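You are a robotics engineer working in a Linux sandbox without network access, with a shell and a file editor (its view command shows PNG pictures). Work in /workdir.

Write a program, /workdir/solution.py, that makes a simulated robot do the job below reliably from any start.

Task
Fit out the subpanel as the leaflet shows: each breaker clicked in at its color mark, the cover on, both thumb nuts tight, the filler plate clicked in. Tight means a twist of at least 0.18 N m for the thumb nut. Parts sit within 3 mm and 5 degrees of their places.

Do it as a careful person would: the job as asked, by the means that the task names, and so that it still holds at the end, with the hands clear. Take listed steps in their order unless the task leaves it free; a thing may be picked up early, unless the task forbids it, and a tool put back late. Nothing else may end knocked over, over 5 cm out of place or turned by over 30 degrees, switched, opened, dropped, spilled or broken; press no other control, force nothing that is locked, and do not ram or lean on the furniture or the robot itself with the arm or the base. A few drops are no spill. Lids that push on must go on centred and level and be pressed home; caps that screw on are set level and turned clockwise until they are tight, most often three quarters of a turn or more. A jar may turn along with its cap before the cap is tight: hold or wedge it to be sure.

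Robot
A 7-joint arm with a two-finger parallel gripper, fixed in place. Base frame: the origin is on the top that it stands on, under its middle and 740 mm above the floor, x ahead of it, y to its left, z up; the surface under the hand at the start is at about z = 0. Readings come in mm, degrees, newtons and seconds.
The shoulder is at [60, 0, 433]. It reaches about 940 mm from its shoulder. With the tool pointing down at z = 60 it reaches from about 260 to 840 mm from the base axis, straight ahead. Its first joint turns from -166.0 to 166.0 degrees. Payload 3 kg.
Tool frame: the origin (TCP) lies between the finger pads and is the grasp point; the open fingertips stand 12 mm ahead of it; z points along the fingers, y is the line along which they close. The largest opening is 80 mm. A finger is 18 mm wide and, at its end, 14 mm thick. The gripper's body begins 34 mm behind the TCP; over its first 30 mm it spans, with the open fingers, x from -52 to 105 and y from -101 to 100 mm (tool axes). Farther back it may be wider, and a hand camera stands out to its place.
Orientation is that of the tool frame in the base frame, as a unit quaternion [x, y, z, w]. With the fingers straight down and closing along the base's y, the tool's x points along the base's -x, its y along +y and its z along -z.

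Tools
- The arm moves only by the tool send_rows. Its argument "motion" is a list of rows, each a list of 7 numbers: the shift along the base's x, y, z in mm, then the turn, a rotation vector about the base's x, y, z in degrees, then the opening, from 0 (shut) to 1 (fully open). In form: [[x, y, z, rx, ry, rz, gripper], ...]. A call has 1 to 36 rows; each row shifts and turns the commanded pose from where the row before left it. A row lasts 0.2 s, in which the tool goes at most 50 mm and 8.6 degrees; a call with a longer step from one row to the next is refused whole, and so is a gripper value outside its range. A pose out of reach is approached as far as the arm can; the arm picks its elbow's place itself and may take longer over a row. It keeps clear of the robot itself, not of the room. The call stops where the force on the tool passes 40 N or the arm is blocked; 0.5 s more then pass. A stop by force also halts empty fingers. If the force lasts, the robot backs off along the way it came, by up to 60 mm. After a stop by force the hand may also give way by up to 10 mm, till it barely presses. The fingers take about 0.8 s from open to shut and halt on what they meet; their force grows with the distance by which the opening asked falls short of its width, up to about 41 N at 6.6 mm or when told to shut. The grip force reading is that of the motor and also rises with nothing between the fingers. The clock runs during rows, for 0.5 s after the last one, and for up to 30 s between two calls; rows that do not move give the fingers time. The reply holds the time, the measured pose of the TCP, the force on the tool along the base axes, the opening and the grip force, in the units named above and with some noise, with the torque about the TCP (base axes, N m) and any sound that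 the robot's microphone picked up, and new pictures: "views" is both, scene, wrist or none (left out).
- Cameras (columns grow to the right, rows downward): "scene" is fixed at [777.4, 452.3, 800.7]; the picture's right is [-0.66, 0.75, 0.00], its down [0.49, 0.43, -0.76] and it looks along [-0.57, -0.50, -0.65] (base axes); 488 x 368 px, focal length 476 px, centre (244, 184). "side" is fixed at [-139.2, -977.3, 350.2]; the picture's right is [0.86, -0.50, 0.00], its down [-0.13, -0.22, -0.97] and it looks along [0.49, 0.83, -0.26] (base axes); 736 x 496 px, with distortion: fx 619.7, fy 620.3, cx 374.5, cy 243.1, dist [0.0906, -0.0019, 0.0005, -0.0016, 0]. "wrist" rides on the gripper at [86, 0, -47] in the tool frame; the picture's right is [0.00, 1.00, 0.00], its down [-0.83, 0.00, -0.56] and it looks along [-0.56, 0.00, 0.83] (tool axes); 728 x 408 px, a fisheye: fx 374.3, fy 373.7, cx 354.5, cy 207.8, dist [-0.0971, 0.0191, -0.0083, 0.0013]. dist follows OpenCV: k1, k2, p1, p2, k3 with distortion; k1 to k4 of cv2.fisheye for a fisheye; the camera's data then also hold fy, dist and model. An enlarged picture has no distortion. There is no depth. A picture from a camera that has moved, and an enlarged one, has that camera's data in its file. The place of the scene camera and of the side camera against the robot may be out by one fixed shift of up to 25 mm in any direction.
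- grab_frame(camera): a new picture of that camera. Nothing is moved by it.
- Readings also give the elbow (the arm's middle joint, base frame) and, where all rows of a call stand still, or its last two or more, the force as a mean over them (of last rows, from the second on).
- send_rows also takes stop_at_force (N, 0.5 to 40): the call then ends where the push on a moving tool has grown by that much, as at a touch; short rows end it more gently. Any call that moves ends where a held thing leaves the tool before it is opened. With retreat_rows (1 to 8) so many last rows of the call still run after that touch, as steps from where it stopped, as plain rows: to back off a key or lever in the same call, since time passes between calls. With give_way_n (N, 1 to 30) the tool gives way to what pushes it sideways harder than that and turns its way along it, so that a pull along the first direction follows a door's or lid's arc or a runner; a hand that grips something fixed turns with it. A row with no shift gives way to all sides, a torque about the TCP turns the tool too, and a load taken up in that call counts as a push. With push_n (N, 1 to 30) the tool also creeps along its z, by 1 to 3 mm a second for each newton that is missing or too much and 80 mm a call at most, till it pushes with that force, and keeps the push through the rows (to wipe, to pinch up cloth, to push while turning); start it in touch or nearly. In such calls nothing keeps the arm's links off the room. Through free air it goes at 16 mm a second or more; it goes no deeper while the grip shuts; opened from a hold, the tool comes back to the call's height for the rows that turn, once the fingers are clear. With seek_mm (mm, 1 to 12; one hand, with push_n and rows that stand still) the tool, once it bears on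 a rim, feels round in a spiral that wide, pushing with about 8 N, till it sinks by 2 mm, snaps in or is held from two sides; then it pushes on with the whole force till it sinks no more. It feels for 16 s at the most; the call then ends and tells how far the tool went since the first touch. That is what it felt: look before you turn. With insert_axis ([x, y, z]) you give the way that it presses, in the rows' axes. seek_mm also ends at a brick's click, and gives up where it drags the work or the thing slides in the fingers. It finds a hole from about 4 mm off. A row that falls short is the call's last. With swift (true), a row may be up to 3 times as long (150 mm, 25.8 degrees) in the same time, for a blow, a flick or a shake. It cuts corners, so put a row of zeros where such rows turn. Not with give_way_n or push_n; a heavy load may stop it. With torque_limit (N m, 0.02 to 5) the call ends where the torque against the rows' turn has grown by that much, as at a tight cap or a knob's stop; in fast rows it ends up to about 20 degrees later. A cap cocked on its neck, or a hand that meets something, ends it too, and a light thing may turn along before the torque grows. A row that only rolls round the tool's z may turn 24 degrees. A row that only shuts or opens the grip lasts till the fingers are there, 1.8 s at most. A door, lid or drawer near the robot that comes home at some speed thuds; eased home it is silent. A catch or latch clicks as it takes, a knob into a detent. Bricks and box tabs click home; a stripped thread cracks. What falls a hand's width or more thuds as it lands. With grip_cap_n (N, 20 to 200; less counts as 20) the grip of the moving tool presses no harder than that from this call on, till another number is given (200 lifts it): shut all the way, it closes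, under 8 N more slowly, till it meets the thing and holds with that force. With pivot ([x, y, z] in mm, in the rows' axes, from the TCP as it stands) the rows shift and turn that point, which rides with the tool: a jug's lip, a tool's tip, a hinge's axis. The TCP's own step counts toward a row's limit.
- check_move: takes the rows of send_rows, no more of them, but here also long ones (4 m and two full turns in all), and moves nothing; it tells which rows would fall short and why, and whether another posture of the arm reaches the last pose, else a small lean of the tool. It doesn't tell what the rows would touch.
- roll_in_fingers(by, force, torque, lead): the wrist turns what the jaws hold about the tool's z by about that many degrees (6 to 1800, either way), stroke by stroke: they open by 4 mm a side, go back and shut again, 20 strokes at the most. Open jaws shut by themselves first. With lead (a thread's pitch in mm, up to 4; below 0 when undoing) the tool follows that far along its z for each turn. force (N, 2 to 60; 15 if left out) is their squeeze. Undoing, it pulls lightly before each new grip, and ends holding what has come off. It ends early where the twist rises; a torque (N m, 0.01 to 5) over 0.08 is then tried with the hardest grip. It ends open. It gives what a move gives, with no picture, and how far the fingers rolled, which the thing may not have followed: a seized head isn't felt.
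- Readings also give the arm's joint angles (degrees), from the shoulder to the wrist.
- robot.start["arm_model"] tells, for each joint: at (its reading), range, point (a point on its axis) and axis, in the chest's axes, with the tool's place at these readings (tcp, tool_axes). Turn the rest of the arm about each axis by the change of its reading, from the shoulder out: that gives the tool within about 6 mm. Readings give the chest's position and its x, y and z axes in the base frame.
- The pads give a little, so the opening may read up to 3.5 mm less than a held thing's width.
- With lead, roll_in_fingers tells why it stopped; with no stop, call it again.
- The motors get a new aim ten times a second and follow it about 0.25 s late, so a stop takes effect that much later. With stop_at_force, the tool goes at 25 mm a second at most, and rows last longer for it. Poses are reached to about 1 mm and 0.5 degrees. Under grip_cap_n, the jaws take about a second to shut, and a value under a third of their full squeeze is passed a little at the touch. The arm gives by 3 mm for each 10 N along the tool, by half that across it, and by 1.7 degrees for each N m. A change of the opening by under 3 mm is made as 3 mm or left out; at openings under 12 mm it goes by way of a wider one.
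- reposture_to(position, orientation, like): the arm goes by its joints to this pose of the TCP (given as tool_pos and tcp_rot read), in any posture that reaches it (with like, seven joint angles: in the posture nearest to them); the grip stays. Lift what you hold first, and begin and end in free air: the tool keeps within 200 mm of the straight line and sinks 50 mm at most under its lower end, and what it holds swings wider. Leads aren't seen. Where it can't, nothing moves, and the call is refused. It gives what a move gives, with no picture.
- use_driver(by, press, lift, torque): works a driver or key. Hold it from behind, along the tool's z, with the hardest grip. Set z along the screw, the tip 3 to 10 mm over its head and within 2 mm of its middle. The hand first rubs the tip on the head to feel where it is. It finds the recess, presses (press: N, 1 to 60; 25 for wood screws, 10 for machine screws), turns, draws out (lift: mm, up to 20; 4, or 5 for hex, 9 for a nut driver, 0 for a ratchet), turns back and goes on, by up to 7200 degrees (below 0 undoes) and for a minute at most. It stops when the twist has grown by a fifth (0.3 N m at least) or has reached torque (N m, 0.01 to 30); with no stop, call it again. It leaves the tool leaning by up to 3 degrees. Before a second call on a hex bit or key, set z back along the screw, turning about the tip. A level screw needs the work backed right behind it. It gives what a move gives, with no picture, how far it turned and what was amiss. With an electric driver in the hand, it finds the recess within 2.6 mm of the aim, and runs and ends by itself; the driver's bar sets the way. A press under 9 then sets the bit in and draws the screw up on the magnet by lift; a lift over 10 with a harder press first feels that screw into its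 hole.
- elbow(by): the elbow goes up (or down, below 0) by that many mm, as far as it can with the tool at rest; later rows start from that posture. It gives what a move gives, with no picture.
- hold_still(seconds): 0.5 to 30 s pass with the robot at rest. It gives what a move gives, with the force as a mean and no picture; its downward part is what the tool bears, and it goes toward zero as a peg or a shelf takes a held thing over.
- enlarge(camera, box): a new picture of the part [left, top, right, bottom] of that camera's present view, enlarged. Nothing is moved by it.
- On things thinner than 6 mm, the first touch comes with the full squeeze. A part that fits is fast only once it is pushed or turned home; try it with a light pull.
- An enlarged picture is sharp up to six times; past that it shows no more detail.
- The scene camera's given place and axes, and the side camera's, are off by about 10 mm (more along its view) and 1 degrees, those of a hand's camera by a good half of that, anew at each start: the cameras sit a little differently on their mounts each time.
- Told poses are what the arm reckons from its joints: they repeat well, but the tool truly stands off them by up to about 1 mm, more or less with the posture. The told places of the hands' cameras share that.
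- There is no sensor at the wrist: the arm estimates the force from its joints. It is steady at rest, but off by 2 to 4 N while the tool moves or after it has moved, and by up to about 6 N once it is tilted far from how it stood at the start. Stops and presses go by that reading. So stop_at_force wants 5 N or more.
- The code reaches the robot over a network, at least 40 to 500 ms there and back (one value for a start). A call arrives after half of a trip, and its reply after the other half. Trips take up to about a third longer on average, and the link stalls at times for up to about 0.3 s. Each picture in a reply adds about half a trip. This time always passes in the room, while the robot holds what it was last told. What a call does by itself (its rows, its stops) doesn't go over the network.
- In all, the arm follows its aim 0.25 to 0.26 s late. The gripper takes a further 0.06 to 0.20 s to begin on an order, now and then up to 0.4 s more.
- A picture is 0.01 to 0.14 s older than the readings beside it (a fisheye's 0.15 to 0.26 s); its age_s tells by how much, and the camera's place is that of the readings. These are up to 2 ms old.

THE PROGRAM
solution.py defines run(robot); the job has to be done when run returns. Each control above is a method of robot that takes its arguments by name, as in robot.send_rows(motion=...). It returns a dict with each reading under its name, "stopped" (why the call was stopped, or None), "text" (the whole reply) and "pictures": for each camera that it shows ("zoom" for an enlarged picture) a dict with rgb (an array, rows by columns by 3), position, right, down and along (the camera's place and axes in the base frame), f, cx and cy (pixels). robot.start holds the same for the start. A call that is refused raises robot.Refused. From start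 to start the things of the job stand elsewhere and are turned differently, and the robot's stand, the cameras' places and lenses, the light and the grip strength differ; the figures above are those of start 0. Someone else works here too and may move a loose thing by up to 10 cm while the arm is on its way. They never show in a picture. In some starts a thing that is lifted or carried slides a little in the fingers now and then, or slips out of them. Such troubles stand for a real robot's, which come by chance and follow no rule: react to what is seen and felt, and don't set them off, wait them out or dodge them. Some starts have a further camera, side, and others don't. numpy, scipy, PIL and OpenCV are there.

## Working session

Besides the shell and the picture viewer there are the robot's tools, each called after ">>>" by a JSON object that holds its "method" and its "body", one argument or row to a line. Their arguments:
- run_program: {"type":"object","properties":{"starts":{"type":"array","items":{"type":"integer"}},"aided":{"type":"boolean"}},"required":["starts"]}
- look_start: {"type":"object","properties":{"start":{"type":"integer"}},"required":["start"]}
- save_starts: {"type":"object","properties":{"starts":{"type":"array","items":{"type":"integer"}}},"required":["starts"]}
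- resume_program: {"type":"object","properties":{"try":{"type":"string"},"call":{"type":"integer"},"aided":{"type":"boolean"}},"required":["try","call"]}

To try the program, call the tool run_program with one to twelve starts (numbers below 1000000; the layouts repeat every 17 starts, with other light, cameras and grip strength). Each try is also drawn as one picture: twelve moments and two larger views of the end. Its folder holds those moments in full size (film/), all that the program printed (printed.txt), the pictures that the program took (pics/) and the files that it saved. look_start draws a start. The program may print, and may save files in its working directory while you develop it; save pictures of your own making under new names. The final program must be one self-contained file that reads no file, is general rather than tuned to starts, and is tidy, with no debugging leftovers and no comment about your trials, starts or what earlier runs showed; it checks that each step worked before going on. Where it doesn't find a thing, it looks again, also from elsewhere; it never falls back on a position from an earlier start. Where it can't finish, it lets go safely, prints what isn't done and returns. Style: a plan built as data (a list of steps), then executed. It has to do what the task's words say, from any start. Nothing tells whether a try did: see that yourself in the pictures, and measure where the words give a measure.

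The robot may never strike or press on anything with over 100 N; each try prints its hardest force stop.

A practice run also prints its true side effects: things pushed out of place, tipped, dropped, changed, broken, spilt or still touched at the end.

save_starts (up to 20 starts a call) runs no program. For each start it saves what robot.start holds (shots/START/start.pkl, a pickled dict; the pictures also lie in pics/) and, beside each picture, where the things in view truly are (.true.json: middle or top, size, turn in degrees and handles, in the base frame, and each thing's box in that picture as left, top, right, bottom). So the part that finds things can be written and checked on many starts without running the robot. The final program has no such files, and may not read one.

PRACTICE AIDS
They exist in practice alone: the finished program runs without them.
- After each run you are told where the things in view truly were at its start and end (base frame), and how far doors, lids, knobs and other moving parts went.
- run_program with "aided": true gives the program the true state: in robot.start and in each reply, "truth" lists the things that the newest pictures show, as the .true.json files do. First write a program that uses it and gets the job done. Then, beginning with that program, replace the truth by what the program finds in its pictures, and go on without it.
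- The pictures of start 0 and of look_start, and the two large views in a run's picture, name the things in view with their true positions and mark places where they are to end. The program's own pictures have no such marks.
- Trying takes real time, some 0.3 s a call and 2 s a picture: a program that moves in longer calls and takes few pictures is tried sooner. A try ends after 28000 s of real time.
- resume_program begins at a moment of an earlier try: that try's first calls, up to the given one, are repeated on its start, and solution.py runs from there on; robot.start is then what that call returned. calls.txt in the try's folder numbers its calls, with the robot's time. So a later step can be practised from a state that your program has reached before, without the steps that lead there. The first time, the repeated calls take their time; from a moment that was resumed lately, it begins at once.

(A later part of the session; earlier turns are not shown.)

```bash
cd /workdir && cat src/c_shapes.py src/c_view.py
```

```text
# --------------------------------------------------------------------------
# The things of the job: boxes and labels, each in a frame on its underside
# --------------------------------------------------------------------------

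def outline(b):
    """The edges of a box, or of a flat one."""
    points = np.unique(corners(b), axis=0)
    return [(p, q) for k, p in enumerate(points) for q in points[:k] if (p != q).sum() == 1]


def circle(x, y, z, radius, count=16):
    angles = np.linspace(0, 2 * math.pi, count + 1)
    points = [x, y, z] + radius / math.cos(math.pi / count) * np.c_[np.cos(angles), np.sin(angles), 0 * angles]
    return list(zip(points, points[1:]))


@dataclass
class Pinch:
    """A place for the pads: the axis along which they close, the width there, the point between
    them, and the height of a ledge that the fingers have to stay above."""
    axis: int
    width: float
    point: tuple
    ledge: float = -math.inf


class Shape:
    """blocks and labels are (paint, box) pairs; a label is a flat box on a block's face.

    extras are further blocks, to keep clear of but not looked for; the first pinch is the one for fitting;
    rests are the turns in which the thing lies still, upright first; from its leans it topples upright."""

    def __init__(self, blocks, labels=(), lines=None, more_lines=(), extras=(), pinches=(), rests=(), leans=(),
                 grain=5.0, round=False):
        self.boxes = [b for _, b in blocks]
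        self.bounds = np.array([np.min(self.boxes, (0, 1)), np.max(self.boxes, (0, 1))])
        self.middle = self.bounds.mean(0)
        self.bulk = [self.bounds] if round else self.boxes + [b for _, b in extras]
        self.painted = [*extras, *blocks, *[(paint, b + [[-0.3], [0.3]]) for paint, b in labels]]
        self.pinches, self.round = pinches, round
        if lines is None:
            lines = [edge for _, b in (*blocks, *labels) for edge in outline(b)]
        self.edges = np.array([*lines, *more_lines], float)
        spots = [spot for paint, b in blocks for spot in self.face_spots(paint, b, labels, grain)]
        self.spots, self.normals, self.paints = map(np.array, zip(*spots))
        self.rests = [self.resting(T) for T in rests or [np.eye(4)]]
        self.leans = [self.resting(T) for T in leans]

    def resting(self, T):
        """T's turn, with the middle over the origin and the lowest corner at height zero."""
        lowest = min(apply(T, corners(b))[:, 2].min() for b in self.boxes)
        return shift(*-apply(T, self.middle)[:2], -lowest) @ T

    def settled(self, T):
        """The nearest pose to T in which the thing rests on the bench."""
        rest = max(self.rests, key=lambda R: R[2, :3] @ T[2, :3])
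        spin = T[:3, :3] @ rest[:3, :3].T
        yaw = math.atan2(spin[1, 0] - spin[0, 1], spin[0, 0] + spin[1, 1])
        return flat(*apply(T, self.middle)[:2], math.degrees(yaw)) @ rest

    @staticmethod
    def face_spots(paint, b, labels, grain):
        """Points spread over a block's faces, each with its normal times its area, and its paint."""
        size = b[1] - b[0]
        counts = np.maximum(1, np.round(size / grain)).astype(int)
        ticks = [lo + (np.arange(n) + 0.5) * length / n for lo, length, n in zip(b[0], size, counts)]
        for axis in range(3):
            area = np.delete(size / counts, axis).prod()
            for side, sign in ((0, -1), (1, 1)):
                grid = np.meshgrid(*ticks[:axis], b[side, axis], *ticks[axis + 1:])
                for point in np.stack(grid, -1).reshape(-1, 3):
                    under = [name for name, (lo, hi) in labels if ((point > lo - 0.4) & (point < hi + 0.4)).all()]
                    yield point, sign * area * np.eye(3)[axis], (under or [paint])[-1]


ALL_SIDES = [np.eye(4), turn("y", 90), turn("y", -90), turn("x", 90), turn("x", -90)]
COLOURS = ("blue", "red", "green", "yellow")
PITCH = 25.4
SHOULDER_TOP, NOSE_TOP, NOSE_HALF = 49.5, 63.5, 21.0


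def breaker_shape(colour, poles, body="black", handle_top=74.0):
    half = poles * PITCH / 2 - 0.4
    sides = [("white", box(x, x, -24, 20, 17.6, 41.6)) for x in (-half, half)] if body == "black" else []
    return Shape([(body, box(-half, half, -38, 38, 0, SHOULDER_TOP)),
                  (body, box(-half, half, -NOSE_HALF, NOSE_HALF, SHOULDER_TOP, NOSE_TOP)),
                  (colour, box(3.3 - half, half - 3.3, -16, -5.3, NOSE_TOP, handle_top))],
                 [(colour, box(1.3 - half, half - 1.3, -1, 20.5, 63.8, 63.8)), *sides],
                 pinches=[Pinch(1, 2 * NOSE_HALF, (0, 0, 56.5), SHOULDER_TOP), Pinch(0, 2 * half, (0, 0, 50)),
                          Pinch(2, NOSE_TOP, (0, 10, NOSE_TOP / 2)),
                          *[Pinch(2, SHOULDER_TOP, (0, y, SHOULDER_TOP / 2)) for y in (-33, 33)]],
                 rests=ALL_SIDES)


RIM, SEAT, SLOT_Y, STUD_TOP = 92.0, 40.0, -30.0, 104.0
STUDS = ((-105.0, 62.0), (105.0, 62.0))
COVER_TOP, FILLER_SEAT = 3.0, 88.0
MARKS = (("blue", 1), ("red", 1), ("green", 2), ("red", 1), ("blue", 1), ("yellow", 1))


def slot_x(first, poles=1):
    return (first + poles / 2 - 4) * PITCH


def panel_shape():
    firsts = np.cumsum([0] + [poles for _, poles in MARKS])
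    cells = [(colour, box(slot_x(k, 0) + 1.16, slot_x(k + poles, 0) - 1.16, 18.1, 33.9, 57.4, 57.4))
             for k, (colour, poles) in zip(firsts, MARKS)]
    strip = box(-101.7, 101.7, 17, 35, 50, 57.4)
    walls = [box(-135, 135, y, y + 3, 12, RIM) for y in (-110, 107)] + [box(x, x + 3, -110, 110, 12, RIM) for x in (-135, 132)]
    lugs = [box(x, x + 41.1, 48, 76, RIM - 3, RIM - 0.3) for x in (-132, 90.9)]
    flats = [box(-135, 135, -110, 110, RIM, RIM), box(-132, 132, -107, 107, RIM, RIM),
             *[b.clip(b[1] * [0, 0, 1] - [999, 999, 0]) for b in (strip, *lugs)], *[b for _, b in cells]]
    darks = [box(-132, 132, -107, 107, 12, 14), box(-106, 106, -76, 36, 14, SEAT), box(-106, 106, 9, 36, SEAT, 52)]
    steel = [box(-106, 106, -76, -69, SEAT, 52), box(-69, 69, 80, 88, 14, 43),
             *[box(x, x + 16, 44, 60, 14, 52) for x in (-47, 31)],
             *[box(x - 3, x + 3, y - 3, y + 3, RIM, STUD_TOP) for x, y in STUDS]]
    stabs = [box(slot_x(k) - 1, slot_x(k) + 1, -9, 7, SEAT, 52) for k in range(8)]
    return Shape([*[("grey", b) for b in walls + lugs], *[("black", b) for b in darks], ("white", strip)],
                 cells, lines=[edge for b in flats for edge in outline(b)], grain=12.0,
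                 extras=[("bench", box(-160, 160, -135, 135, 0, 12)),
                         *[("white", b) for b in steel], *[("red", b) for b in stabs]])


def cover_shape():
    window = box(-102.4, 102.4, -52.2, -7.8, COVER_TOP, COVER_TOP)
    labels = [("white", box(-55, 55, 57, 93, COVER_TOP, COVER_TOP)), ("white", box(-102, 102, -94, -64, COVER_TOP, COVER_TOP))]
    bar = box(-30, 30, 22, 32, COVER_TOP, 25)
    sheets = [box(-135, 135, -110, -52.2, 0, COVER_TOP), box(-135, 135, -7.8, 110, 0, COVER_TOP),
              *[box(x, x + 32.6, -52.2, -7.8, 0, COVER_TOP) for x in (-135, 102.4)]]
    flats = [box(-135, 135, -110, 110, COVER_TOP, COVER_TOP), window, bar, *[b for _, b in labels]]
    return Shape([*[("grey", b) for b in sheets], ("black", bar)], labels,
                 lines=[edge for b in flats for edge in outline(b)],
                 more_lines=[edge for x, y in STUDS for edge in circle(x, y, COVER_TOP, 3.6, 8)],
                 extras=[("sheet", b) for b in sheets], pinches=[Pinch(1, 10, (0, 27, 17), COVER_TOP)], grain=12.0)


def nut_shape():
    blocks = [box(-6.2, 6.2, -6.2, 6.2, 0, 3.5), box(-9.1, 9.1, -9.1, 9.1, 3.5, 16)] + [
        b for lo, hi in ((-12.2, -9.1), (9.1, 12.2)) for b in (box(lo, hi, -4.5, 4.5, 3.5, 16), box(-4.5, 4.5, lo, hi, 3.5, 16))]
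    rims = ((3.5, 12.3, 24), (14.4, 12.3, 24), (16, 12.2, 24), (16, 3.4, 12))
    return Shape([("brass", b) for b in blocks], [("hole", box(-2, 2, -2, 2, 16, 16))],
                 lines=[edge for rim in rims for edge in circle(0, 0, *rim)],
                 pinches=[Pinch(1, 25, (0, 0, 15))], grain=2.6, round=True)


SHAPES = {
    "blue breaker": breaker_shape("blue", 1),
    "red breaker": breaker_shape("red", 1, handle_top=75.5),
    "green breaker": breaker_shape("green", 2),
    "yellow breaker": breaker_shape("yellow", 1, body="white"),
    "filler plate": Shape([("black", box(-12.1, 12.1, -21.6, 21.6, 0, 7)), ("black", box(-12.1, 12.1, -26, 26, 7, 9.3)),
                           ("black", box(-10, 10, -2.2, 2.2, 9.3, 24.5))],
                          pinches=[Pinch(1, 4.4, (0, 0, 18), 9.3), Pinch(0, 24.2, (0, 0, 8))],
                          rests=ALL_SIDES[:3], grain=4.0,
                          leans=[turn(axis, side * angle) for axis, angle in (("x", 66), ("y", 36)) for side in (1, -1)]),
    "thumb nut": nut_shape(),
    "cover": cover_shape(),
    "panel": panel_shape(),
    "leaflet": Shape([("paper", box(-210, 210, -152, 152, 0, 2))], lines=outline(box(-210, 210, -152, 152, 2, 2)),
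                     extras=[("bench", box(-210, 210, -152, 60, -175, 0))], rests=[turn("x", 60.5)], grain=20.0),
}


# --------------------------------------------------------------------------
# Pictures
# --------------------------------------------------------------------------

CAMERA_ON_TOOL = shift(86, 0, -47) @ turn("y", -34.2) @ turn("z", 90)


class View:
    """A picture of the wrist camera.

    mount corrects the camera's told place; screens are (pose, boxes) pairs that hide what is behind them."""

    def __init__(self, picture, mount, screens=()):
        self.screens = list(screens)
        self.rgb = picture["rgb"]
        self.size = np.array(self.rgb.shape[1::-1])
        axes = np.array([picture["right"], picture["down"], picture["along"]], float).T
        self.told = pose(picture["position"], square_up(axes))
        self.camera = self.told @ mount
        self.focal = np.array([picture["f"], picture.get("fy", picture["f"])])
        self.centre = np.array([picture["cx"], picture["cy"]])
        self.fisheye = picture["dist"] if picture.get("model") == "fisheye" else None
        self.smooth = cv2.GaussianBlur(self.rgb.astype(np.float32), (0, 0), 0.8)

    @property
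    def eye(self):
        return self.camera[:3, 3]

    def pixels(self, points):
        """Where points in the camera's frame show."""
        if self.fisheye is None:
            return self.centre + self.focal * points[..., :2] / np.maximum(points[..., 2:], 1e-3)
        off_axis = np.maximum(np.linalg.norm(points[..., :2], axis=-1, keepdims=True), 1e-9)
        angle = np.minimum(np.arctan2(off_axis, points[..., 2:]), 1.4)
        bent = angle * np.polyval([*self.fisheye[::-1], 1], angle ** 2)
        return self.centre + self.focal * points[..., :2] * bent / off_axis

    def project(self, points):
        return self.pixels(apply(inv(self.camera), points))

    def shows(self, pixels, margin=3):
        return ((pixels > margin) & (pixels < self.size - 1 - margin)).all(-1)

    def hides(self, points):
        hidden = np.zeros(points.shape[:-1], bool)
        for T, boxes in self.screens:
            back = inv(T)
            hidden |= rays_blocked(apply(back, self.eye), apply(back, points), boxes, slack=-1.5)
        return hidden

    def grain(self, points):
        """Millimetres to a pixel at the points."""
        return np.linalg.norm(points - self.eye, axis=-1) / self.focal[0]

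    def sample(self, pixels):
        """Colours at an array of pixels with two leading dimensions."""
        return cv2.remap(self.smooth, pixels.astype(np.float32), None, cv2.INTER_LINEAR,
                         borderMode=cv2.BORDER_REPLICATE)
```

```bash
cd /workdir && cat src/d_find.py src/e_hand.py
```

```text
# --------------------------------------------------------------------------
# Finding a shape in pictures: by its colours first, then by its edges
# --------------------------------------------------------------------------

# How each paint looks against the bench: log brightness, log red over green and log green over blue,
# each with its spread. A paint that looks otherwise in deep shade or in a glint has a second line.
LOOKS = (
    ("bench", (-0.15, -0.02, -0.02), (0.50, 0.07, 0.08)),
    ("black", (-0.70, -0.20, -0.32), (0.55, 0.08, 0.08)),
    ("black", (-1.50, -0.05, -0.10), (0.40, 0.15, 0.18)),
    ("paper", (0.00, -0.19, -0.28), (0.60, 0.08, 0.10)),
    ("grey", (-0.10, -0.28, -0.42), (0.55, 0.09, 0.10)),
    ("sheet", (-0.10, -0.28, -0.42), (0.25, 0.09, 0.10)),
    ("white", (0.50, -0.20, -0.28), (0.35, 0.07, 0.07)),
    ("blue", (-0.20, -0.68, -0.85), (0.60, 0.25, 0.22)),
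    ("blue", (0.20, -0.40, -0.62), (0.50, 0.09, 0.10)),
    ("red", (-0.60, 0.80, -0.20), (0.60, 0.30, 0.20)),
    ("red", (0.10, 0.25, -0.26), (0.50, 0.15, 0.08)),
    ("green", (0.10, -0.85, 0.25), (0.60, 0.30, 0.30)),
    ("green", (0.30, -0.48, -0.05), (0.50, 0.10, 0.12)),
    ("yellow", (0.30, -0.03, 1.10), (0.55, 0.12, 0.50)),
    ("brass", (-0.20, 0.05, 0.62), (0.65, 0.15, 0.30)),
    ("brass", (0.65, -0.25, 0.40), (0.35, 0.15, 0.35)),
    ("hole", (-2.10, 0.40, 0.30), (0.70, 0.50, 0.50)),
)
PAINTS = list(dict.fromkeys(paint for paint, _, _ in LOOKS))
SHADES = np.array([next(mean for name, mean, _ in LOOKS if name == paint) for paint in PAINTS]) - LOOKS[0][1]
WORTH = dict.fromkeys((*COLOURS, "hole"), 4)


@cache
def layers_of(shape):
    return np.array([PAINTS.index(paint) for paint in shape.paints])


def shown(shape, eye):
    """The area of each of the shape's spots that shows from eye, times its paint's worth."""
    area = np.maximum(0, (shape.normals * unit(eye - shape.spots)).sum(1))
    area[area > 0] *= ~rays_blocked(eye, shape.spots[area > 0], shape.boxes)
    return area * np.array([WORTH.get(paint, 1) for paint in PAINTS])[layers_of(shape)]


class Chart:
    """A picture laid on a level square, as evidence of each paint against the bench and the known things."""

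    def __init__(self, view, centre, half, cell, floor=0.0, known=()):
        self.view, self.cell, self.floor = view, cell, floor
        ticks = np.arange(-half, half, cell)
        self.grid = np.stack(np.meshgrid(centre[0] + ticks, centre[1] + ticks, floor, indexing="ij"), -1)[:, :, 0]
        pixels = view.project(self.grid)
        surface, behind = self.backdrop(known)
        self.heights = surface[..., 2]
        front = surface + 8 * unit(view.eye - surface) if known else self.grid
        self.seen = view.shows(pixels) & ~view.hides(front) & (behind != PAINTS.index("paper"))
        blur = 0.4 * cell * view.focal[0] / (view.eye[2] - floor)
        picture = cv2.GaussianBlur(view.rgb.astype(np.float32), (0, 0), max(blur, 0.5))
        level = np.log(cv2.remap(picture, pixels.astype(np.float32), None, cv2.INTER_LINEAR) + 4)
        cast = np.dstack([level[..., 1], level[..., 0] - level[..., 1], level[..., 1] - level[..., 2]]) - SHADES[behind]
        warmth = cast[..., 1] + cast[..., 2]
        if self.seen.any():
            cast -= np.median(cast[self.seen & (warmth >= np.median(warmth[self.seen]))], axis=0)
        plain = (self.seen & (np.abs(cast[..., 1:]).max(-1) < 0.12)).astype(float)
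        cast[..., 0] -= self.blurred(cast[..., 0] * plain, 70) / (self.blurred(plain, 70) + 0.02)
        self.tones = np.float32(cast + SHADES[behind])
        odds = np.full((len(PAINTS), *warmth.shape), 0.02, np.float32)
        for paint, mean, spread in LOOKS:
            odds[PAINTS.index(paint)] += np.exp(-0.5 * (((self.tones - mean) / spread) ** 2).sum(-1))
        due = np.array([cv2.dilate(np.uint8(behind == k), np.ones((3, 3))) for k in range(len(PAINTS))])
        due[PAINTS.index("white")] |= due[np.isin(PAINTS, (*COLOURS, "grey", "sheet"))].max(0)
        expected = (odds * due).max(0)
        self.evidence = self.seen * np.clip(np.log(odds / (expected ** 0.6 * odds.max(0) ** 0.4)) / 2, -1, 1)

    def backdrop(self, known):
        """For each cell, the point of the bench or of the known things that shows there, and its paint."""
        eye = self.view.eye
        way = np.full(self.grid.shape[:2], eye[2] / (eye[2] - self.floor))
        behind = np.zeros(way.shape, int)
        for thing in known:
            back = inv(thing.pose)
            rays = apply(back, eye), apply(back, self.grid)
            for paint, b in thing.shape.painted:
                entry = entries(*rays, b)
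                behind[entry < way] = PAINTS.index(paint)
                way = np.minimum(way, entry)
        return eye + (self.grid - eye) * way[..., None], behind

    def blurred(self, layer, millimetres):
        small = max(1, int(millimetres / self.cell / 4))
        coarse = cv2.resize(layer, None, fx=1 / small, fy=1 / small, interpolation=cv2.INTER_AREA)
        return cv2.resize(cv2.GaussianBlur(coarse, (0, 0), millimetres / self.cell / small), layer.shape[::-1])

    def cells(self, points):
        """Where points show on the chart, and how many cells they move per millimetre."""
        eye = self.view.eye
        gain = (eye[2] - self.floor) / np.maximum(eye[2] - points[..., 2:], 1)
        return (eye[:2] + (points[..., :2] - eye[:2]) * gain - self.grid[0, 0, :2]) / self.cell, gain / self.cell

    def read(self, layers, points):
        """The evidence of each layer's paint at each point, and whether no known thing lies before the point."""
        rows, columns = np.moveaxis(np.clip(self.cells(points)[0] + 0.5, 0, len(self.grid) - 1).astype(int), -1, 0)
        bare = points[..., 2] > self.heights[rows, columns] - 3
        return self.evidence[layers, rows, columns] * bare, bare

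    def match(self, shape, T, offsets):
        """The evidence, in square millimetres, for the shape at T moved by each offset; and the most there can be."""
        weights = shown(shape, apply(inv(T), self.view.eye)) * (0.65 + 0.35 * unit(shape.normals) @ T[2, :3])
        facing = np.flatnonzero(weights)
        weights, layers = weights[facing], layers_of(shape)[facing]
        at, gain = self.cells(apply(T, shape.spots[facing]))
        size = len(self.grid)
        rows, columns = (np.clip(at[:, k] + 0.5 + np.outer(offsets[:, k], gain), 0, size - 1).astype(int) for k in (0, 1))
        return self.evidence.ravel()[(layers * size + rows) * size + columns] @ weights, weights.sum() + 1e-6

    def search(self, shape, poses, reach, step):
        """The best level shift of each pose within reach, as (evidence, share of the most, pose), best first."""
        ticks = np.arange(-(reach // step), reach // step + 1) * step
        offsets = np.stack(np.meshgrid(ticks, ticks), -1).reshape(-1, 2)
        offsets = offsets[np.hypot(*offsets.T) <= reach + step / 2]
        found = []
        for T in poses:
            scores, most = self.match(shape, T, offsets)
            found.append((scores.max(), scores.max() / most, shift(*offsets[scores.argmax()]) @ T))
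        return sorted(found, key=lambda entry: -entry[0])


def edge_points(shape, spacing):
    lengths = np.linalg.norm(shape.edges[:, 1] - shape.edges[:, 0], axis=1)
    counts = np.maximum(1, (lengths / spacing).astype(int))
    first, second = np.repeat(shape.edges, counts, axis=0).transpose(1, 0, 2)
    share = np.concatenate([(np.arange(n) + 0.5) / n for n in counts])[:, None]
    return first + share * (second - first), unit(second - first)


def edge_peaks(view, pixels, normals, scales, reach):
    """Across each point of an outline: how far off the picture's edges lie, in mm, and how clear they are."""
    ticks = np.linspace(-1.5 * reach, 1.5 * reach, 61)
    across = pixels[:, None] + normals[:, None] * (ticks * scales[:, None])[..., None]
    step, along = normals[:, None], (normals[:, ::-1] * [1, -1] * scales[:, None])[:, None]
    slope = sum(view.sample(across + k * along + step) - view.sample(across + k * along - step) for k in (-0.6, 0, 0.6))
    slope = np.linalg.norm(slope / 3, axis=-1) / np.sqrt(view.sample(across).mean(-1) / 100 + 0.1)
    before, middle, after = slope[:, :-2], slope[:, 1:-1], slope[:, 2:]
    peak = (middle > before) & (middle >= after)
    nudge = 0.5 * (before - after) / np.where(peak, before - 2 * middle + after, -np.inf)
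    return ticks[1:-1] + nudge * (ticks[1] - ticks[0]), peak * middle ** 2 / (middle ** 2 + 25 ** 2)


def refine(shape, views, T, spread, reaches, axes=np.eye(3)):
    """The pose near T that lays the shape's edges on those in the pictures, and the share of them that show.

    spread is the error to expect along and about the axes; reaches say how far to look, round by round."""
    points, directions = edge_points(shape, max(1.5, np.ptp(shape.bounds, axis=0).max() / 70))
    pivot = pose(apply(T, shape.middle), axes)
    numbers, prior = np.zeros(6), 1 / np.square(spread, dtype=float)

    def placed(x):
        return pivot @ twist(x) @ inv(pivot) @ T

    def measure(view, reach):
        now = placed(numbers)
        world = apply(now, points)
        clear = (view.shows(view.project(world), 8) & ((world - view.eye) @ view.camera[:3, 2] > 10)
                 & ~view.hides(world) & ~rays_blocked(apply(inv(now), view.eye), points, shape.boxes))
        if clear.sum() < 12:
            return None
        pixels, scales = view.project(world[clear]), 1 / view.grain(world[clear])
        normals = unit(view.project(apply(now, (points + 0.1 * directions)[clear])) - pixels)[:, ::-1] * [1, -1]
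        slopes = np.stack([((view.project(apply(placed(numbers + 0.01 * row), points[clear])) - pixels) * normals).sum(1)
                           for row in np.eye(6)], 1) / scales[:, None] / 0.01
        return slopes, *edge_peaks(view, pixels, normals, scales, reach)

    for reach in reaches:
        measured = list(filter(None, (measure(view, reach) for view in views)))
        if not measured:
            return T, 0.0
        slopes, offsets, clarity = map(np.concatenate, zip(*measured))
        change = np.zeros(6)
        for width in np.geomspace(0.6 * reach, 0.25 * reach, 8):
            pull = clarity * np.exp(-0.5 * ((offsets - (slopes @ change)[:, None]) / width) ** 2)
            total = pull.sum(1)
            wanted, trust = (pull * offsets).sum(1) / (total + 1e-9), total / (total + 0.3)
            weighed = slopes.T * trust / (0.25 + 0.4 * reach) ** 2
            change = np.linalg.solve(weighed @ slopes + np.diag(prior), weighed @ wanted - prior * numbers)
        numbers = numbers + change
    return placed(numbers), trust.mean()


def distinct(found, count, distance, angle):
    """The first entries, each ending in a pose, that differ from those before them."""
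    kept = []
    for entry in found:
        if all((np.array(apart(entry[-1], other[-1])) > (distance, angle)).any() for other in kept):
            kept.append(entry)
        if len(kept) == count:
            break
    return kept


def locate(shape, chart, poses, reach, lift=0.1):
    """Where the shape shows best, within reach of one of the poses: (evidence, its share, edge support, pose)."""
    step = max(3.0, np.ptp(shape.bounds, axis=0).max() / 14)
    results, leeway = [], 0.01 if shape.round else 7.5
    for _, _, T in distinct(chart.search(shape, poses, reach, step)[:60], 4, 2 * step, 25):
        middle = pose(apply(T, shape.middle))
        turned = [middle @ turn("z", angle) @ inv(middle) @ T for angle in np.linspace(-leeway, leeway, 7)]
        T = chart.search(shape, turned, step, step / 4)[0][2]
        finest = max(0.7, 0.6 * chart.view.grain(middle[:3, 3]))
        T, support = refine(shape, [chart.view], T, [step, step, lift, 0.1, 0.1, leeway / 2], np.geomspace(0.6 * step + 1, finest, 3))
        evidence, most = chart.match(shape, T, np.zeros((1, 2)))
        results.append((evidence[0], evidence[0] / most, support, T))
    return max(results, key=lambda result: result[0] * result[2])


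class Rummage:
    """Looks for a shape that may lie any way up, in charts of one place from several sides.

    Random poses are drawn to where the shape's paints show, and the best are bettered in ever smaller steps."""

    def __init__(self, shape, charts):
        self.shape, self.charts = shape, charts
        self.chance = np.random.default_rng(0)
        self.tumble = 0.001 if shape.round else 1.0  # a round part comes to lie level
        self.sides = unit(self.chance.normal(size=(400, 3)))
        areas = np.array([shown(shape, shape.middle + 400 * side) for side in self.sides], np.float32)
        outer = areas.any(0)
        self.areas, self.layers, self.spots = areas[:, outer], layers_of(shape)[outer], shape.spots[outer] - shape.middle

    def rate(self, middles, turns, used):
        """The evidence of the spots used with the shape in each pose, less a fine for buried ones; and the most there can be."""
        points = np.float32(middles[:, None] + self.spots[used] @ turns.transpose(0, 2, 1))
        evidence, most, buried = 0, 1e-6, True
        for chart in self.charts:
            side = (np.einsum("ni,nij->nj", chart.view.eye - middles, turns) @ self.sides.T).argmax(1)
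            areas, (signs, bare) = self.areas[:, used][side], chart.read(self.layers[used], points)
            evidence, most, buried = evidence + (signs * areas).sum(1), most + areas.sum(1), buried & ~bare
        return evidence - 0.5 * buried @ self.areas[:, used].mean(0), most

    def draw(self, points, layer, count):
        """The best of many poses that put a spot of one paint on one of the points where that paint shows."""
        pull = np.maximum(0, np.mean([chart.read(layer, points)[0] for chart in self.charts], 0)) ** 6 + 1e-12
        turns = Rotation.from_rotvec(self.tumble * Rotation.random(6000, random_state=self.chance).as_rotvec()).as_matrix()
        if len(self.shape.rests) == 1:
            turns = turns[turns[:, 2, 2] > 0]
        anchors = np.einsum("nij,nj->ni", turns, self.chance.choice(self.spots[self.layers == layer], len(turns)))
        middles = self.chance.choice(points, len(turns), p=pull / pull.sum()) - anchors
        best = np.argsort(-self.rate(middles, turns, np.s_[::3])[0])[:count]
        return middles[best], turns[best]

    def better(self, middles, turns, spread, tries=24):
        steps = self.chance.normal(0, spread, (2, len(turns), tries, 3)) * np.linspace(0, 1, tries)[:, None]
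        middles = (middles[:, None] + steps[0] * np.abs(self.spots).max() / 6).reshape(-1, 3)
        turns = Rotation.from_rotvec(0.3 * self.tumble * steps[1].reshape(-1, 3)).as_matrix() @ turns.repeat(tries, axis=0)
        scores = self.rate(middles, turns, np.s_[::2])[0].reshape(-1, tries)
        order = np.argsort(-scores.max(1))[:len(scores) - 1]
        best = order * tries + scores[order].argmax(1)
        return middles[best], turns[best]

    def locate(self, region):
        """Where the shape shows best in a box: (evidence, its share, edge support, pose)."""
        shape, points = self.shape, self.chance.uniform(*region, (200000, 3))
        layers = np.unique(self.layers)
        middles, turns = map(np.concatenate, zip(*[self.draw(points, layer, 60 // len(layers)) for layer in layers]))
        for spread in np.geomspace(1, 0.08, 36):
            middles, turns = self.better(middles, turns, spread)
        results = []
        for T, in distinct([[pose(middle, R) @ pose(-shape.middle)] for middle, R in zip(middles, turns)], 10, 3, 10):
            T, support = refine(shape, [chart.view for chart in self.charts], T, [3] * 3 + [4 * self.tumble] * 3, (4, 2.5, 1.5, 1))
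            evidence, most = self.rate(apply(T, [shape.middle]), T[None, :3, :3], np.s_[:])
            results.append((evidence[0], evidence[0] / most[0], support, T))
        return max(results, key=lambda result: result[0] * result[2])


# --------------------------------------------------------------------------
# The hand: moving, gripping, looking
# --------------------------------------------------------------------------

class Trouble(Exception):
    """Something did not go as planned."""


class Knock(Trouble):
    """A gentle move ran into something hard."""


class Hand:
    def __init__(self, robot):
        self.robot = robot
        self.reply = robot.start
        self.aim = self.pose
        self.opening = min(1.0, self.gap / FULL_GAP)
        self.mount = np.eye(4)
        self.lens = None
        self.stop = ""  # why the last move that fell short did so
        self.sounds = ""
        self.catches = 0  # how many were heard to take, less those heard to let go

    @property
    def pose(self):
        return pose(self.reply["tool_pos"], Rotation.from_quat(self.reply["tcp_rot"]).as_matrix())

    @property
    def joints(self):
        return np.array(self.reply["joint angles"], float)

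    @property
    def gap(self):
        return self.reply["finger_gap"]

    @property
    def force(self):
        return np.array(self.reply.get("mean force", self.reply["force"]), float)

    @property
    def clicked(self):
        """Whether a catch was heard to take, and not to let go again."""
        return self.sounds.rfind("snap") > self.sounds.rfind("pop")

    def call(self, control, **arguments):
        try:
            reply = getattr(self.robot, control)(**arguments)
        except self.robot.Refused as refusal:
            raise Trouble(f"{control} was refused: {refusal}") from None
        if "tool_pos" in reply:
            self.reply = reply
        heard = " ".join(line for line in reply["text"].splitlines() if line.startswith("heard"))
        self.sounds += heard
        self.catches += heard.count("snap") - heard.count("pop")
        return reply

    def rows(self, poses):
        return [np.r_[B[:3, 3] - A[:3, 3], rotvec(B[:3, :3] @ A[:3, :3].T), self.opening].round(5).tolist()
                for A, B in zip(poses, poses[1:])]

    def can_pass(self, waypoints):
        return not self.call("check_move", motion=self.rows([self.aim, *waypoints])).get("would fall short")

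    def gentle_step(self, waypoints):
        """The longest row with which the joints turn slowly enough to halt softly at a touch."""
        most = hurry(np.vstack([self.joints, *follow(self.joints, fill_in([self.aim, *waypoints], 12))])).max()
        return math.inf if most < 0.35 else max(1.0, 1.4 / most)

    def move(self, *waypoints, step=40.0, spin=8.0, rest=0, **options):
        """Takes the tool through the waypoints, step mm and spin degrees a row; tells whether it got there."""
        if "stop_at_force" in options:
            step = min(step, self.gentle_step(waypoints))
        rows = self.rows(fill_in([self.aim, *waypoints], step, spin)) if waypoints else []
        rows += [[0.0] * 6 + [self.opening]] * rest
        for first in range(0, len(rows), 36):
            reply = self.call("send_rows", motion=rows[first:first + 36], **options)
            if reply["stopped"] or "out of reach" in reply["text"]:
                if "left the tool" in str(reply["stopped"]):
                    self.call("hold_still", seconds=1)  # for the jaws to shut, so that their gap tells of the loss
                self.stop, self.aim = reply["stopped"] or "out of reach", self.pose
                if "passed its limit" in self.stop and options.get("stop_at_force", options.get("push_n", 40)) < 20:
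                    raise Knock("it met something hard")
                return False
        if "push_n" in options:
            self.aim = self.pose
        elif waypoints:
            self.aim = waypoints[-1]
        return True

    def go(self, *waypoints, **options):
        if not self.move(*waypoints, **options):
            raise Trouble(self.stop.split(";")[0])

    def creep(self, *waypoints):
        """Moves slowly, and gives up at a touch."""
        self.go(*waypoints, step=20, stop_at_force=8)

    def roll(self, degrees, spin, **options):
        """Rolls the tool about the fingers; tells whether it met no twist that stopped it."""
        self.move(*[self.aim @ turn("z", degrees * share) for share in (0.5, 1)], spin=spin, **options)
        return not self.reply["stopped"]

    def settle(self):
        """Lets the arm come to rest, and reckons further moves from where it truly is."""
        self.move(rest=2)
        self.aim = self.pose

    def jaws(self, width):
        if abs(width - self.opening * FULL_GAP) > 0.1:
            self.opening = width / FULL_GAP
            self.move(rest=1)

    def reposture(self, joints, splits=2):
        T = tool_at(joints)
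        try:
            self.call("reposture_to", position=T[:3, 3].tolist(), like=joints.tolist(),
                      orientation=Rotation.from_matrix(T[:3, :3]).as_quat().tolist())
        except Trouble:
            if not splits:
                raise
            self.reposture((self.joints + joints) / 2, splits - 1)
            self.reposture(joints, splits - 1)
        self.aim = self.pose if self.reply["stopped"] else T
        if self.reply["stopped"]:
            raise Trouble(f"the arm was stopped: {self.reply['stopped']}")

    def swing(self, joints, room):
        """Takes the empty hand to a posture, round the things in the room; tells whether there was a way."""
        if np.abs(joints - self.joints).max() < 0.5:
            return True
        route = find_route(self.joints, joints, PALM + fingers(self.opening * FULL_GAP), room)
        for posture in route:
            self.reposture(posture)
        return bool(route) and self.move(rest=1)

    def look(self, screens, points=None):
        """The whole picture, or the part of it round the points enlarged."""
        screens = [*screens, (self.pose, finger_boxes(self.gap) + PALM_BOXES)]
        if points is None:
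            self.lens = View(self.call("grab_frame", camera="wrist")["pictures"]["wrist"], self.mount, screens)
            return self.lens
        pixels = self.lens.pixels(apply(inv(self.pose @ CAMERA_ON_TOOL @ self.mount), points))
        low, high = pixels.min(0), pixels.max(0)
        half = np.minimum(max((high - low).max() / 2, 45), self.lens.size / 2)
        middle = np.clip((low + high) / 2, half, self.lens.size - half)
        frame = np.r_[middle - half, middle + half].round().astype(int).tolist()
        return View(self.call("enlarge", camera="wrist", box=frame)["pictures"]["zoom"], self.mount, screens)
```

```bash
cd /workdir && cat src/f_plan.py
```

```text
# --------------------------------------------------------------------------
# What stands on the bench, and how a thing can be carried across it
# --------------------------------------------------------------------------

UNSEEN_TOP = 470.0
LOOSE_TOP = 88.0
CARRY_HEIGHTS = ((88, 88), (88, 105), (105, 105), (88, 117), (117, 117), (88, 129), (129, 129), (152, 152))
GRIP_TILTS = (0, 22, -22, 27, -27, 13, -13, 35, -35, 43, -43)
SHARES = np.linspace(0, 1, 9)
MOST_EFFORT = 1200


@dataclass(eq=False)
class Thing:
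    kind: str
    pose: np.ndarray
    fitted: bool = False
    astray: bool = False  # it has fallen into the panel, or lies on or against something

    @property
    def shape(self):
        return SHAPES[self.kind]

    @property
    def middle(self):
        return apply(self.pose, self.shape.middle)

    @property
    def corners(self):
        return apply(self.pose, corners(self.shape.bounds))


class Bench:
    def __init__(self):
        self.things = []
        self.feet = np.zeros((0, 2), np.float32)  # where things have stood
        self.ground = None  # the outline of the stretch of bench that the work was laid out on

    def add(self, thing):
        self.things.append(thing)
        feet = thing.corners[thing.corners[:, 2] < thing.corners[:, 2].min() + 10, :2]
        self.feet = np.concatenate([self.feet, feet]).astype(np.float32)

    def mark_ground(self):
        self.ground = cv2.convexHull(self.feet)

    def all(self, kind):
        return [thing for thing in self.things if thing.kind == kind]

    def screens(self, without=None):
        return [(np.eye(4), [*STAND_BOXES, TRUNK_BOX]),
                *[(thing.pose, thing.shape.boxes) for thing in self.things if thing is not without]]

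    def solids(self, without=None):
        return STAND + Solids(*[(thing.pose, thing.shape.bulk) for thing in self.things if thing is not without])

    def room(self, without=None):
        """All that the arm has to keep clear of, the unseen space round the work included."""
        known = np.concatenate([self.feet, corners(box(-200, 200, -200, 200, 0, 0))[:, :2]])
        outwards = [turn("z", angle) for angle in range(0, 360, 30)]
        wall = [box(0, 900, -1200, 1200, 0, UNSEEN_TOP)]
        fence = [(T @ shift((known @ T[:2, 0]).max() + 250 if self.all("leaflet") else 240), wall) for T in outwards]
        return self.solids(without) + Solids(*fence)

    def exposure(self, tracks):
        """For how many millimetres of each level track a thing that fell would be hard to get back."""
        points = np.concatenate([tracks, np.full_like(tracks[..., :1], 5)], -1)
        leaflet, panel = (Solids(*[(thing.pose, thing.shape.bulk) for thing in self.all(kind)]).point_gap(points)
                          for kind in ("leaflet", "panel"))
        hazard = (np.clip(1.7 - leaflet / 100, 0, 1) + 0.4 * np.clip(1 - panel / 40, 0, 1)
                  + 0.6 * np.clip(1.2 - STAND.point_gap(points + 70 * UP) / 100, 0, 1))
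        return (np.linalg.norm(np.gradient(tracks, axis=-2), axis=-1) * hazard).sum(-1)

    def inside(self, point):
        """How far a point lies within the ground, and so away from the bench's edges."""
        return cv2.pointPolygonTest(self.ground, (float(point[0]), float(point[1])), True)


@dataclass(eq=False)
class Grip:
    hold: np.ndarray  # the tool in the thing's frame
    width: float  # nothing for a fingertip that presses on the thing
    fitting: bool = False
    cost: float = 0.0
    play: float = 14.0

    @property
    def opening(self):
        return min(max(self.width, 10) + self.play, FULL_GAP) if self.width else 0.0


@dataclass(eq=False)
class Leg:
    """One move of a thing: the grip, the posture at the perch, the tool's way and the thing's goal."""
    grip: Grip
    posture: np.ndarray
    way: list
    goal: np.ndarray
    cost: float
    final: bool = False


def perch_over(G):
    """Where the hand waits and looks before it goes to G."""
    back = G @ shift(z=-70)
    return shift(z=max(0, 135 - back[2, 3])) @ back


def approach(G):
    return [perch_over(G), G @ shift(z=-28), G]


def tilt_of(T):
    return math.degrees(math.acos(np.clip(-T[2, 2], -1, 1)))


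@cache
def grips(shape, up):
    """The ways to close the fingers on a thing that lies with its direction up uppermost, the best first."""
    down, own, found = -np.array(up, float), Solids((np.eye(4), shape.boxes)), []
    depth = (corners(shape.bounds) @ down).max()
    tips = corners(box(-9, 9, 0, 0, 0, FINGERTIP))
    for rank, pinch in enumerate(shape.pinches):
        axis = np.eye(3)[pinch.axis]
        if abs(axis @ down) > 0.5:
            continue
        for tilt, y in product(GRIP_TILTS, (axis, -axis)):
            z = twist(np.r_[0, 0, 0, tilt * axis])[:3, :3] @ down
            hold = pose(pinch.point, np.array([np.cross(y, z), y, z]).T)
            hold[2, 3] += max(0, pinch.ledge + 2.6 - apply(hold, tips)[:, 2].min())
            hold[:3, 3] -= down * max(0, (apply(hold, tips) @ down).max() + 1.8 - depth)
            holds = np.array([shift(z=extra) @ hold for extra in (0, 1, 2)])
            clear = (PALM + fingers(pinch.width + 2)).gap(holds, own) > 0.5
            for yaw in range(0, 180, 30) if shape.round else [0]:
                if clear.any():
                    found.append(Grip(turn("z", yaw) @ holds[clear.argmax()], pinch.width,
                                      rank == 0 and z[2] < -0.999, abs(tilt) / 4 + 2 * rank))
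    return sorted(found, key=lambda grip: grip.cost)


def odd_grips(shape, T, room):
    """The ways to close the fingers anywhere on a thing that lies anyhow at T and has little room, the best first."""
    down, own, found = -T[2, :3], Solids((np.eye(4), shape.boxes)), []
    offsets = np.array(list(product(np.arange(-55, 56, 5.0), [0], np.arange(-55, 56, 5.0))))
    for pinch, tilt, side, yaw in product(shape.pinches, GRIP_TILTS, (1, -1), range(0, 180, 30) if shape.round else [0]):
        y = side * np.eye(3)[pinch.axis]
        if abs(y @ down) > 0.75:
            continue
        z = twist(np.r_[0, 0, 0, tilt * y])[:3, :3] @ unit(down - (y @ down) * y)
        hold = pose(pinch.point, np.array([np.cross(y, z), y, z]).T)
        pads = np.array(list(product((-6, -2, 2, 6), (1 - pinch.width / 2, pinch.width / 2 - 1), (-4, 0, 4, 8))))
        covered = (own.point_gap(apply(hold, offsets[:, None] + pads)) < 0.1).reshape(-1, 4, 2, 4).all(2).mean((1, 2))
        holds = np.array([hold @ pose(offset) for offset in offsets[covered > 0.3]]).reshape(-1, 4, 4)
        usable = (PALM + fingers(pinch.width + 5)).gap(holds, own) > 2
        holds, covered = turn("z", yaw) @ holds[usable], covered[covered > 0.3][usable]
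        clear = hand_clearance(T @ holds, PALM, room) > 6
        for play, fine in ((14, 0), (9, 4)):
            spaces = hand_clearance(T @ holds, fingers(min(max(pinch.width, 10) + play, FULL_GAP)), room) * clear
            for k in np.flatnonzero(spaces > 2.5):
                lever = np.linalg.norm(np.cross(holds[k, :3, 3] - shape.middle, holds[k, :3, 1]))
                cost = fine + tilt_of(T @ holds[k]) / 6 + lever / 4 - min(spaces[k], 6) - 10 * covered[k]
                found.append(Grip(holds[k], pinch.width, False, cost, play))
    return sorted(found, key=lambda grip: grip.cost)


def steady_spots(shape, T, heading):
    """The spots on a resting thing by which it slides along heading and does not tip."""
    spots = apply(T, shape.spots)
    usable = (unit(shape.normals) @ T[2, :3] > 0.9) & ~np.isin(shape.paints, COLOURS)
    usable[usable] = ~rays_blocked(shape.middle + 1e5 * T[2, :3], shape.spots[usable], shape.boxes)
    foot = cv2.convexHull(spots[spots[:, 2] < spots[:, 2].min() + 1, :2].astype(np.float32))
    return [p for p in spots[usable] if all(cv2.pointPolygonTest(foot, tuple(q[:2]), True) > spare
                                            for q, spare in ((p, 4), (p + 0.6 * p[2] * heading, -2.5)))]


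def presses(thing, heading):
    """The ways to set the shut fingertips on a thing to slide it along heading; one that is astray is raked by its top."""
    T, middle = thing.pose, thing.middle
    spots = apply(T, thing.shape.spots)
    steady = list(spots[spots[:, 2] > spots[:, 2].max() - 2]) if thing.astray else steady_spots(thing.shape, T, heading)
    if not steady:
        return
    outward = math.degrees(math.atan2(middle[1] - SHOULDER[1], middle[0] - SHOULDER[0]))
    points = [min(steady, key=lambda p: np.linalg.norm((p - aim)[:2])) for aim in (middle, middle + 14 * heading)]
    for point, tilt, yaw, flip in product(points, (0, 25, 38), (0, 180, 30, -30, 60, -60, 90, -90, 135, -135), (0, 180)):
        G = pose(point) @ turn("z", outward + yaw) @ turn("y", -tilt) @ turn("z", flip) @ TOOL_DOWN
        yield Grip(inv(T) @ G @ shift(9 * np.sign(round(G[2, 0], 3)), 0, -FINGERTIP), 0.0)


def yaw_and_slope(T):
    """The heading of the tool's closing line, and the tool's turn once that heading is taken out."""
    yaw = math.degrees(math.atan2(-T[0, 1], T[1, 1]))
    return yaw, turn("z", -yaw) @ pose(turn=T[:3, :3])


def sweeps(A, B, bench):
    """Ways from A to B, round the arm's foot, straight or bowed, each with a cost; their height is left at zero."""
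    (yaw_a, slope_a), (yaw_b, slope_b) = yaw_and_slope(A), yaw_and_slope(B)
    a, b = (complex(*(T[:2, 3] - SHOULDER[:2])) for T in (A, B))
    swing = np.angle(b / a)
    roll = (yaw_b - yaw_a - math.degrees(swing) + 180) % 360 - 180
    slopes = [between(slope_a, slope_b, share) for share in SHARES]
    tracks = np.array([*[(abs(a) + radial * (abs(b) - abs(a))) * np.exp(1j * (np.angle(a) + SHARES * swing))
                         for radial in (SHARES, 1 - (1 - SHARES) ** 3, SHARES ** 3)],
                       *[a + (b - a) * (SHARES + 1j * bow * np.sin(math.pi * SHARES)) for bow in (0, 0.12, -0.12)]])
    tracks = np.dstack([tracks.real, tracks.imag]) + SHOULDER[:2]
    for track, cost in zip(tracks, np.arange(len(tracks)) + bench.exposure(tracks) / 10):
        for spin in (roll, roll - math.copysign(360, roll))[:1 + (abs(roll) > 50)]:
            yaws = yaw_a + SHARES * (math.degrees(swing) + spin)
            yield cost + abs(spin) / 25, np.array([flat(*p, yaw) @ slope for p, yaw, slope in zip(track, yaws, slopes)])


def cheapest(legs, count):
    """The best of the first few legs that there are."""
    return min(islice(filter(None, legs), count), key=lambda leg: leg.cost, default=None)


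class Planner:
    """Finds the next leg that brings a thing to its place, by way of the bench if it has to be taken anew."""

    def __init__(self, bench, thing, places, aside=(0, 0, 0), banned=()):
        self.bench, self.thing, self.shape, self.places = bench, thing, thing.shape, places
        self.room = bench.room(without=thing)
        self.aside, self.banned = aside, banned
        self.known, self.effort = {}, 0

    def stances(self, G, opening, spare):
        """The postures at the perch from which the hand may come to G, if there is room for it there."""
        key = G.round(2).tobytes(), opening, spare
            poses, jaws = fill_in(approach(G), 14), fingers(opening)
            fits = (len(self.clear_postures(G, spare)) and hand_clearance(poses, PALM, self.room).min() > 6 + spare
                    and jaws.lowest(poses).min() > 1 and jaws.gap(poses, self.room).min() > 2.5 + spare)
            self.known[key] = self.clear_postures(poses[0], spare) if fits else ()

    def clear_postures(self, T, spare):
        found = postures(T, 8.0)
        found = found[joint_slack(found) > 2 + spare]
        for other in self.banned:
            found = found[np.abs(found - other).max(1) > 25]
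        return found[arm_clearance(found, PALM, self.room) > 20 + spare] if len(found) else found

    def course(self, starts, G, way, load, spare):
        """The cost and first posture of the best way for the arm to come to G and go on from there."""
        coming, going = fill_in(approach(G), 30, 9), fill_in([G, *way], 30, 9)
        paths = follow(starts, np.concatenate([coming, going[1:]]))
        paths = paths[joint_slack(paths[:, -1]) > 2 + spare]
        costs = awkwardness(paths[:, ::2]).max(1, initial=0) + 60 * np.maximum(0, hurry(paths[:, -4:]) - 0.35).max(1, initial=0)
        self.effort += 1
        for k in np.argsort(costs)[:8]:
            if (arm_clearance(paths[k, len(coming) - 1:], PALM + load, self.room).min() > 18 + spare
                    and arm_clearance(paths[k, :len(coming)], PALM, self.room).min() > 18 + spare):
                return costs[k], paths[k, 0]
        return None

    def ways(self, G, T, load, spare):
        """Ways through the air from over G to over T that keep the hand and its load clear."""
        lows = [load.lowest(X[None])[0] for X in (G, T)]
        carried, outward = load + PALM, unit(G[:2, 3] - SHOULDER[:2])
        for sidestep in range(0, 100, 12):
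            low = pose(np.r_[sidestep * outward, 16]) @ G
            if carried.gap(fill_in([low, shift(z=130) @ low]), STAND).min() > 12:
                break
        rise = [shift(z=16) @ G, low] if sidestep else []
        ends = [(first - lows[0] + G[2, 3], last - lows[1] + T[2, 3], (first + last) / 60)
                for first, last in CARRY_HEIGHTS if last >= lows[1] + 16]
        for cost, sweep in sorted(sweeps(low, T, self.bench), key=lambda entry: entry[0]):
            for first, last, fine in ends:
                sweep[:, 2, 3] = np.interp(SHARES, (0, 0.5) if last > first else (0.5, 1), (first, last))
                poses = fill_in(sweep, 25, 10)
                if load.lowest(poses).min() > LOOSE_TOP - 25 and carried.gap(poses, self.room).min() > 10 + spare:
                    yield cost + fine, [*rise, *sweep]
                    break

    def carry(self, start, goal, grip, final, spare):
        G, T = start @ grip.hold, goal @ grip.hold
        starts = self.stances(G, grip.opening, spare) if tilt_of(T) < 80 and self.effort < MOST_EFFORT else ()
        if not len(starts) or not (final or len(self.stances(T, grip.opening, 4.0))):
            return None
        load = Solids((inv(grip.hold), self.shape.boxes))
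        for cost, way in islice(self.ways(G, pose(self.aside) @ T if final else T, load, spare), 6):
            found = self.course(starts, G, [*way, T], load, spare)
            if found:
                return Leg(grip, found[1], way, goal, found[0] + cost + grip.cost + max(0, tilt_of(T) - 69), final)
        return None

    def carries(self, start, goal, final=False, spare=0.0):
        up = start[2, :3] * (np.abs(start[2, :3]) == np.abs(start[2, :3]).max())
        return (self.carry(start, goal, grip, final, spare)
                for grip in grips(self.shape, tuple(np.sign(up))) if grip.fitting or not final)

    def finishes(self, start, spare=0.0):
        return (leg for place in self.places for leg in self.carries(start, place, True, spare))

    def merit(self, points, liked=400.0):
        """How handy each spot on the bench is: near the liked reach, with no tall thing close by."""
        reach = np.linalg.norm(points - SHOULDER[:2], axis=1)
        space = self.room.point_gap(np.c_[points, np.full(len(points), 70.0)])
        return np.minimum(space, 130) - np.maximum(0, liked - 80 - reach) - np.maximum(0, reach - liked) * 0.6

    def stops(self, rest):
        """For one bare spot of the bench after another, the poses in which the thing could rest there."""
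        ticks = np.arange(-900, 901, 25.0)
        points = np.array([point for point in product(ticks, ticks) if self.bench.inside(point) > 10])
        radius = np.linalg.norm(np.ptp(self.shape.bounds, axis=0)[:2]) / 2
        points = points[self.room.point_gap(np.c_[points, np.full(len(points), 5.0)]) > radius + 8]
        target = self.places[0][:2, 3]
        liked = min(np.linalg.norm(target - SHOULDER[:2]) + 70, 470)
        exposure = sum(self.bench.exposure(np.linspace(points, end, 12, axis=1)) for end in (self.thing.middle[:2], target))
        merits = (self.merit(points, liked) - np.linalg.norm(points - target, axis=1) / 8 - exposure / 2.5
                  + np.minimum([self.bench.inside(point) for point in points], 70))
        chosen = []
        for point in points[np.argsort(-merits)]:
            if len(chosen) < 8 and all(np.linalg.norm(point - other) > 65 for other in chosen):
                chosen.append(point)
                yield [flat(*point, yaw) @ rest for yaw in ([0] if self.shape.round else range(0, 360, 30))]

    def stand_ups(self, start, spare=0.0):
        """Legs that leave the thing upright where it can be taken for fitting."""
        for poses in self.stages:
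            legs = [cheapest(self.carries(start, stage, spare=spare), 1) for stage in poses]
            yield from (leg for leg in sorted(filter(None, legs), key=lambda leg: leg.cost) if self.serves(leg.goal))

    def serves(self, stage):
        key = stage.tobytes()
            self.known[key] = any(self.finishes(stage, 2.0))

    def turnings(self, start):
        """Legs that leave the thing on the same side, where it can be stood up."""
        rest = max(self.shape.rests, key=lambda T: T[2, :3] @ start[2, :3])
        for halfway in chain.from_iterable(self.stops(rest)):
            leg = cheapest(self.carries(start, halfway), 1)
            if leg and any(self.stand_ups(halfway, 2.0)):
                yield leg

    def rescues(self, start):
        """Legs that bring a thing that lies anyhow to a bare spot: a better way up if they can, at worst as it lies."""
        shape = self.shape
        better = [rest for k, rest in enumerate(shape.rests)
                  if self.thing.astray or max(T[2, :3] @ start[2, :3] for T in shape.rests[:k + 1]) < 0.9]
        here = self.merit(self.thing.middle[None, :2])[0]
        options = [(fine, rest, [poses for poses in islice(self.stops(rest), 4) if self.merit(poses[0][None, :2, 3])[0] > least])
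                   for fine, rests, least in ((0, better[:1], -math.inf), (12, shape.leans, -math.inf), (25, better[1:], -math.inf),
                                              (68, [shape.resting(pose(turn=start[:3, :3]))], here + 20))
                   for rest in rests]
        for grip in odd_grips(shape, start, self.room)[:400]:
            if len(self.stances(start @ grip.hold, grip.opening, 0.0)):
                for _, _, stops in sorted(options, key=lambda option: option[0] + tilt_of(option[1] @ grip.hold)):
                    for poses in stops:
                        yield cheapest((self.carry(start, goal, grip, False, 0.0) for goal in poses), 6)

    def slides(self, start):
        """Legs that slide the thing under a fingertip to a handier spot."""
        steps = np.array([turn("z", angle)[:3, 0] * length for angle in range(0, 360, 20) for length in (30, 55, 80)])
        here = self.thing.middle
        gains = self.merit((here + steps)[:, :2]) - self.merit(here[None, :2])
        body = Solids((np.eye(4), self.shape.boxes))
        gap = min(6.0, body.gap(start[None], self.room)[0] - 1)
        for step in steps[np.argsort(-gains)][:(gains > 8).sum()]:
            goal = pose(step) @ start
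            if (self.bench.inside(here + step) < min(10, self.bench.inside(here))
                    or body.gap(fill_in([start, goal], 8), self.room).min() < gap):
                continue
            for grip in presses(self.thing, unit(step)):
                G, T = start @ grip.hold, goal @ grip.hold
                starts = self.stances(G, 0.0, 0.0)
                found = len(starts) and len(self.stances(T, 0.0, 0.0)) and self.course(starts, G, [T], Solids(), 0.0)
                if found and (PALM + fingers(0)).gap(fill_in([G, T]), self.room).min() > 4:
                    yield Leg(grip, found[1], [T], goal, found[0])

    @cached_property
    def stages(self):
        return list(self.stops(self.shape.rests[0]))

    def leg(self, stage):
        """A leg that fits the thing (stage 0), or that brings it nearer to that by ever more roundabout means."""
        means = ((self.finishes, self.rescues, self.slides) if self.thing.astray
                 else (self.finishes, self.stand_ups, self.turnings, self.slides, self.rescues))
        return cheapest(means[stage](self.thing.pose), 1 if stage else 4) if stage < len(means) else None
```

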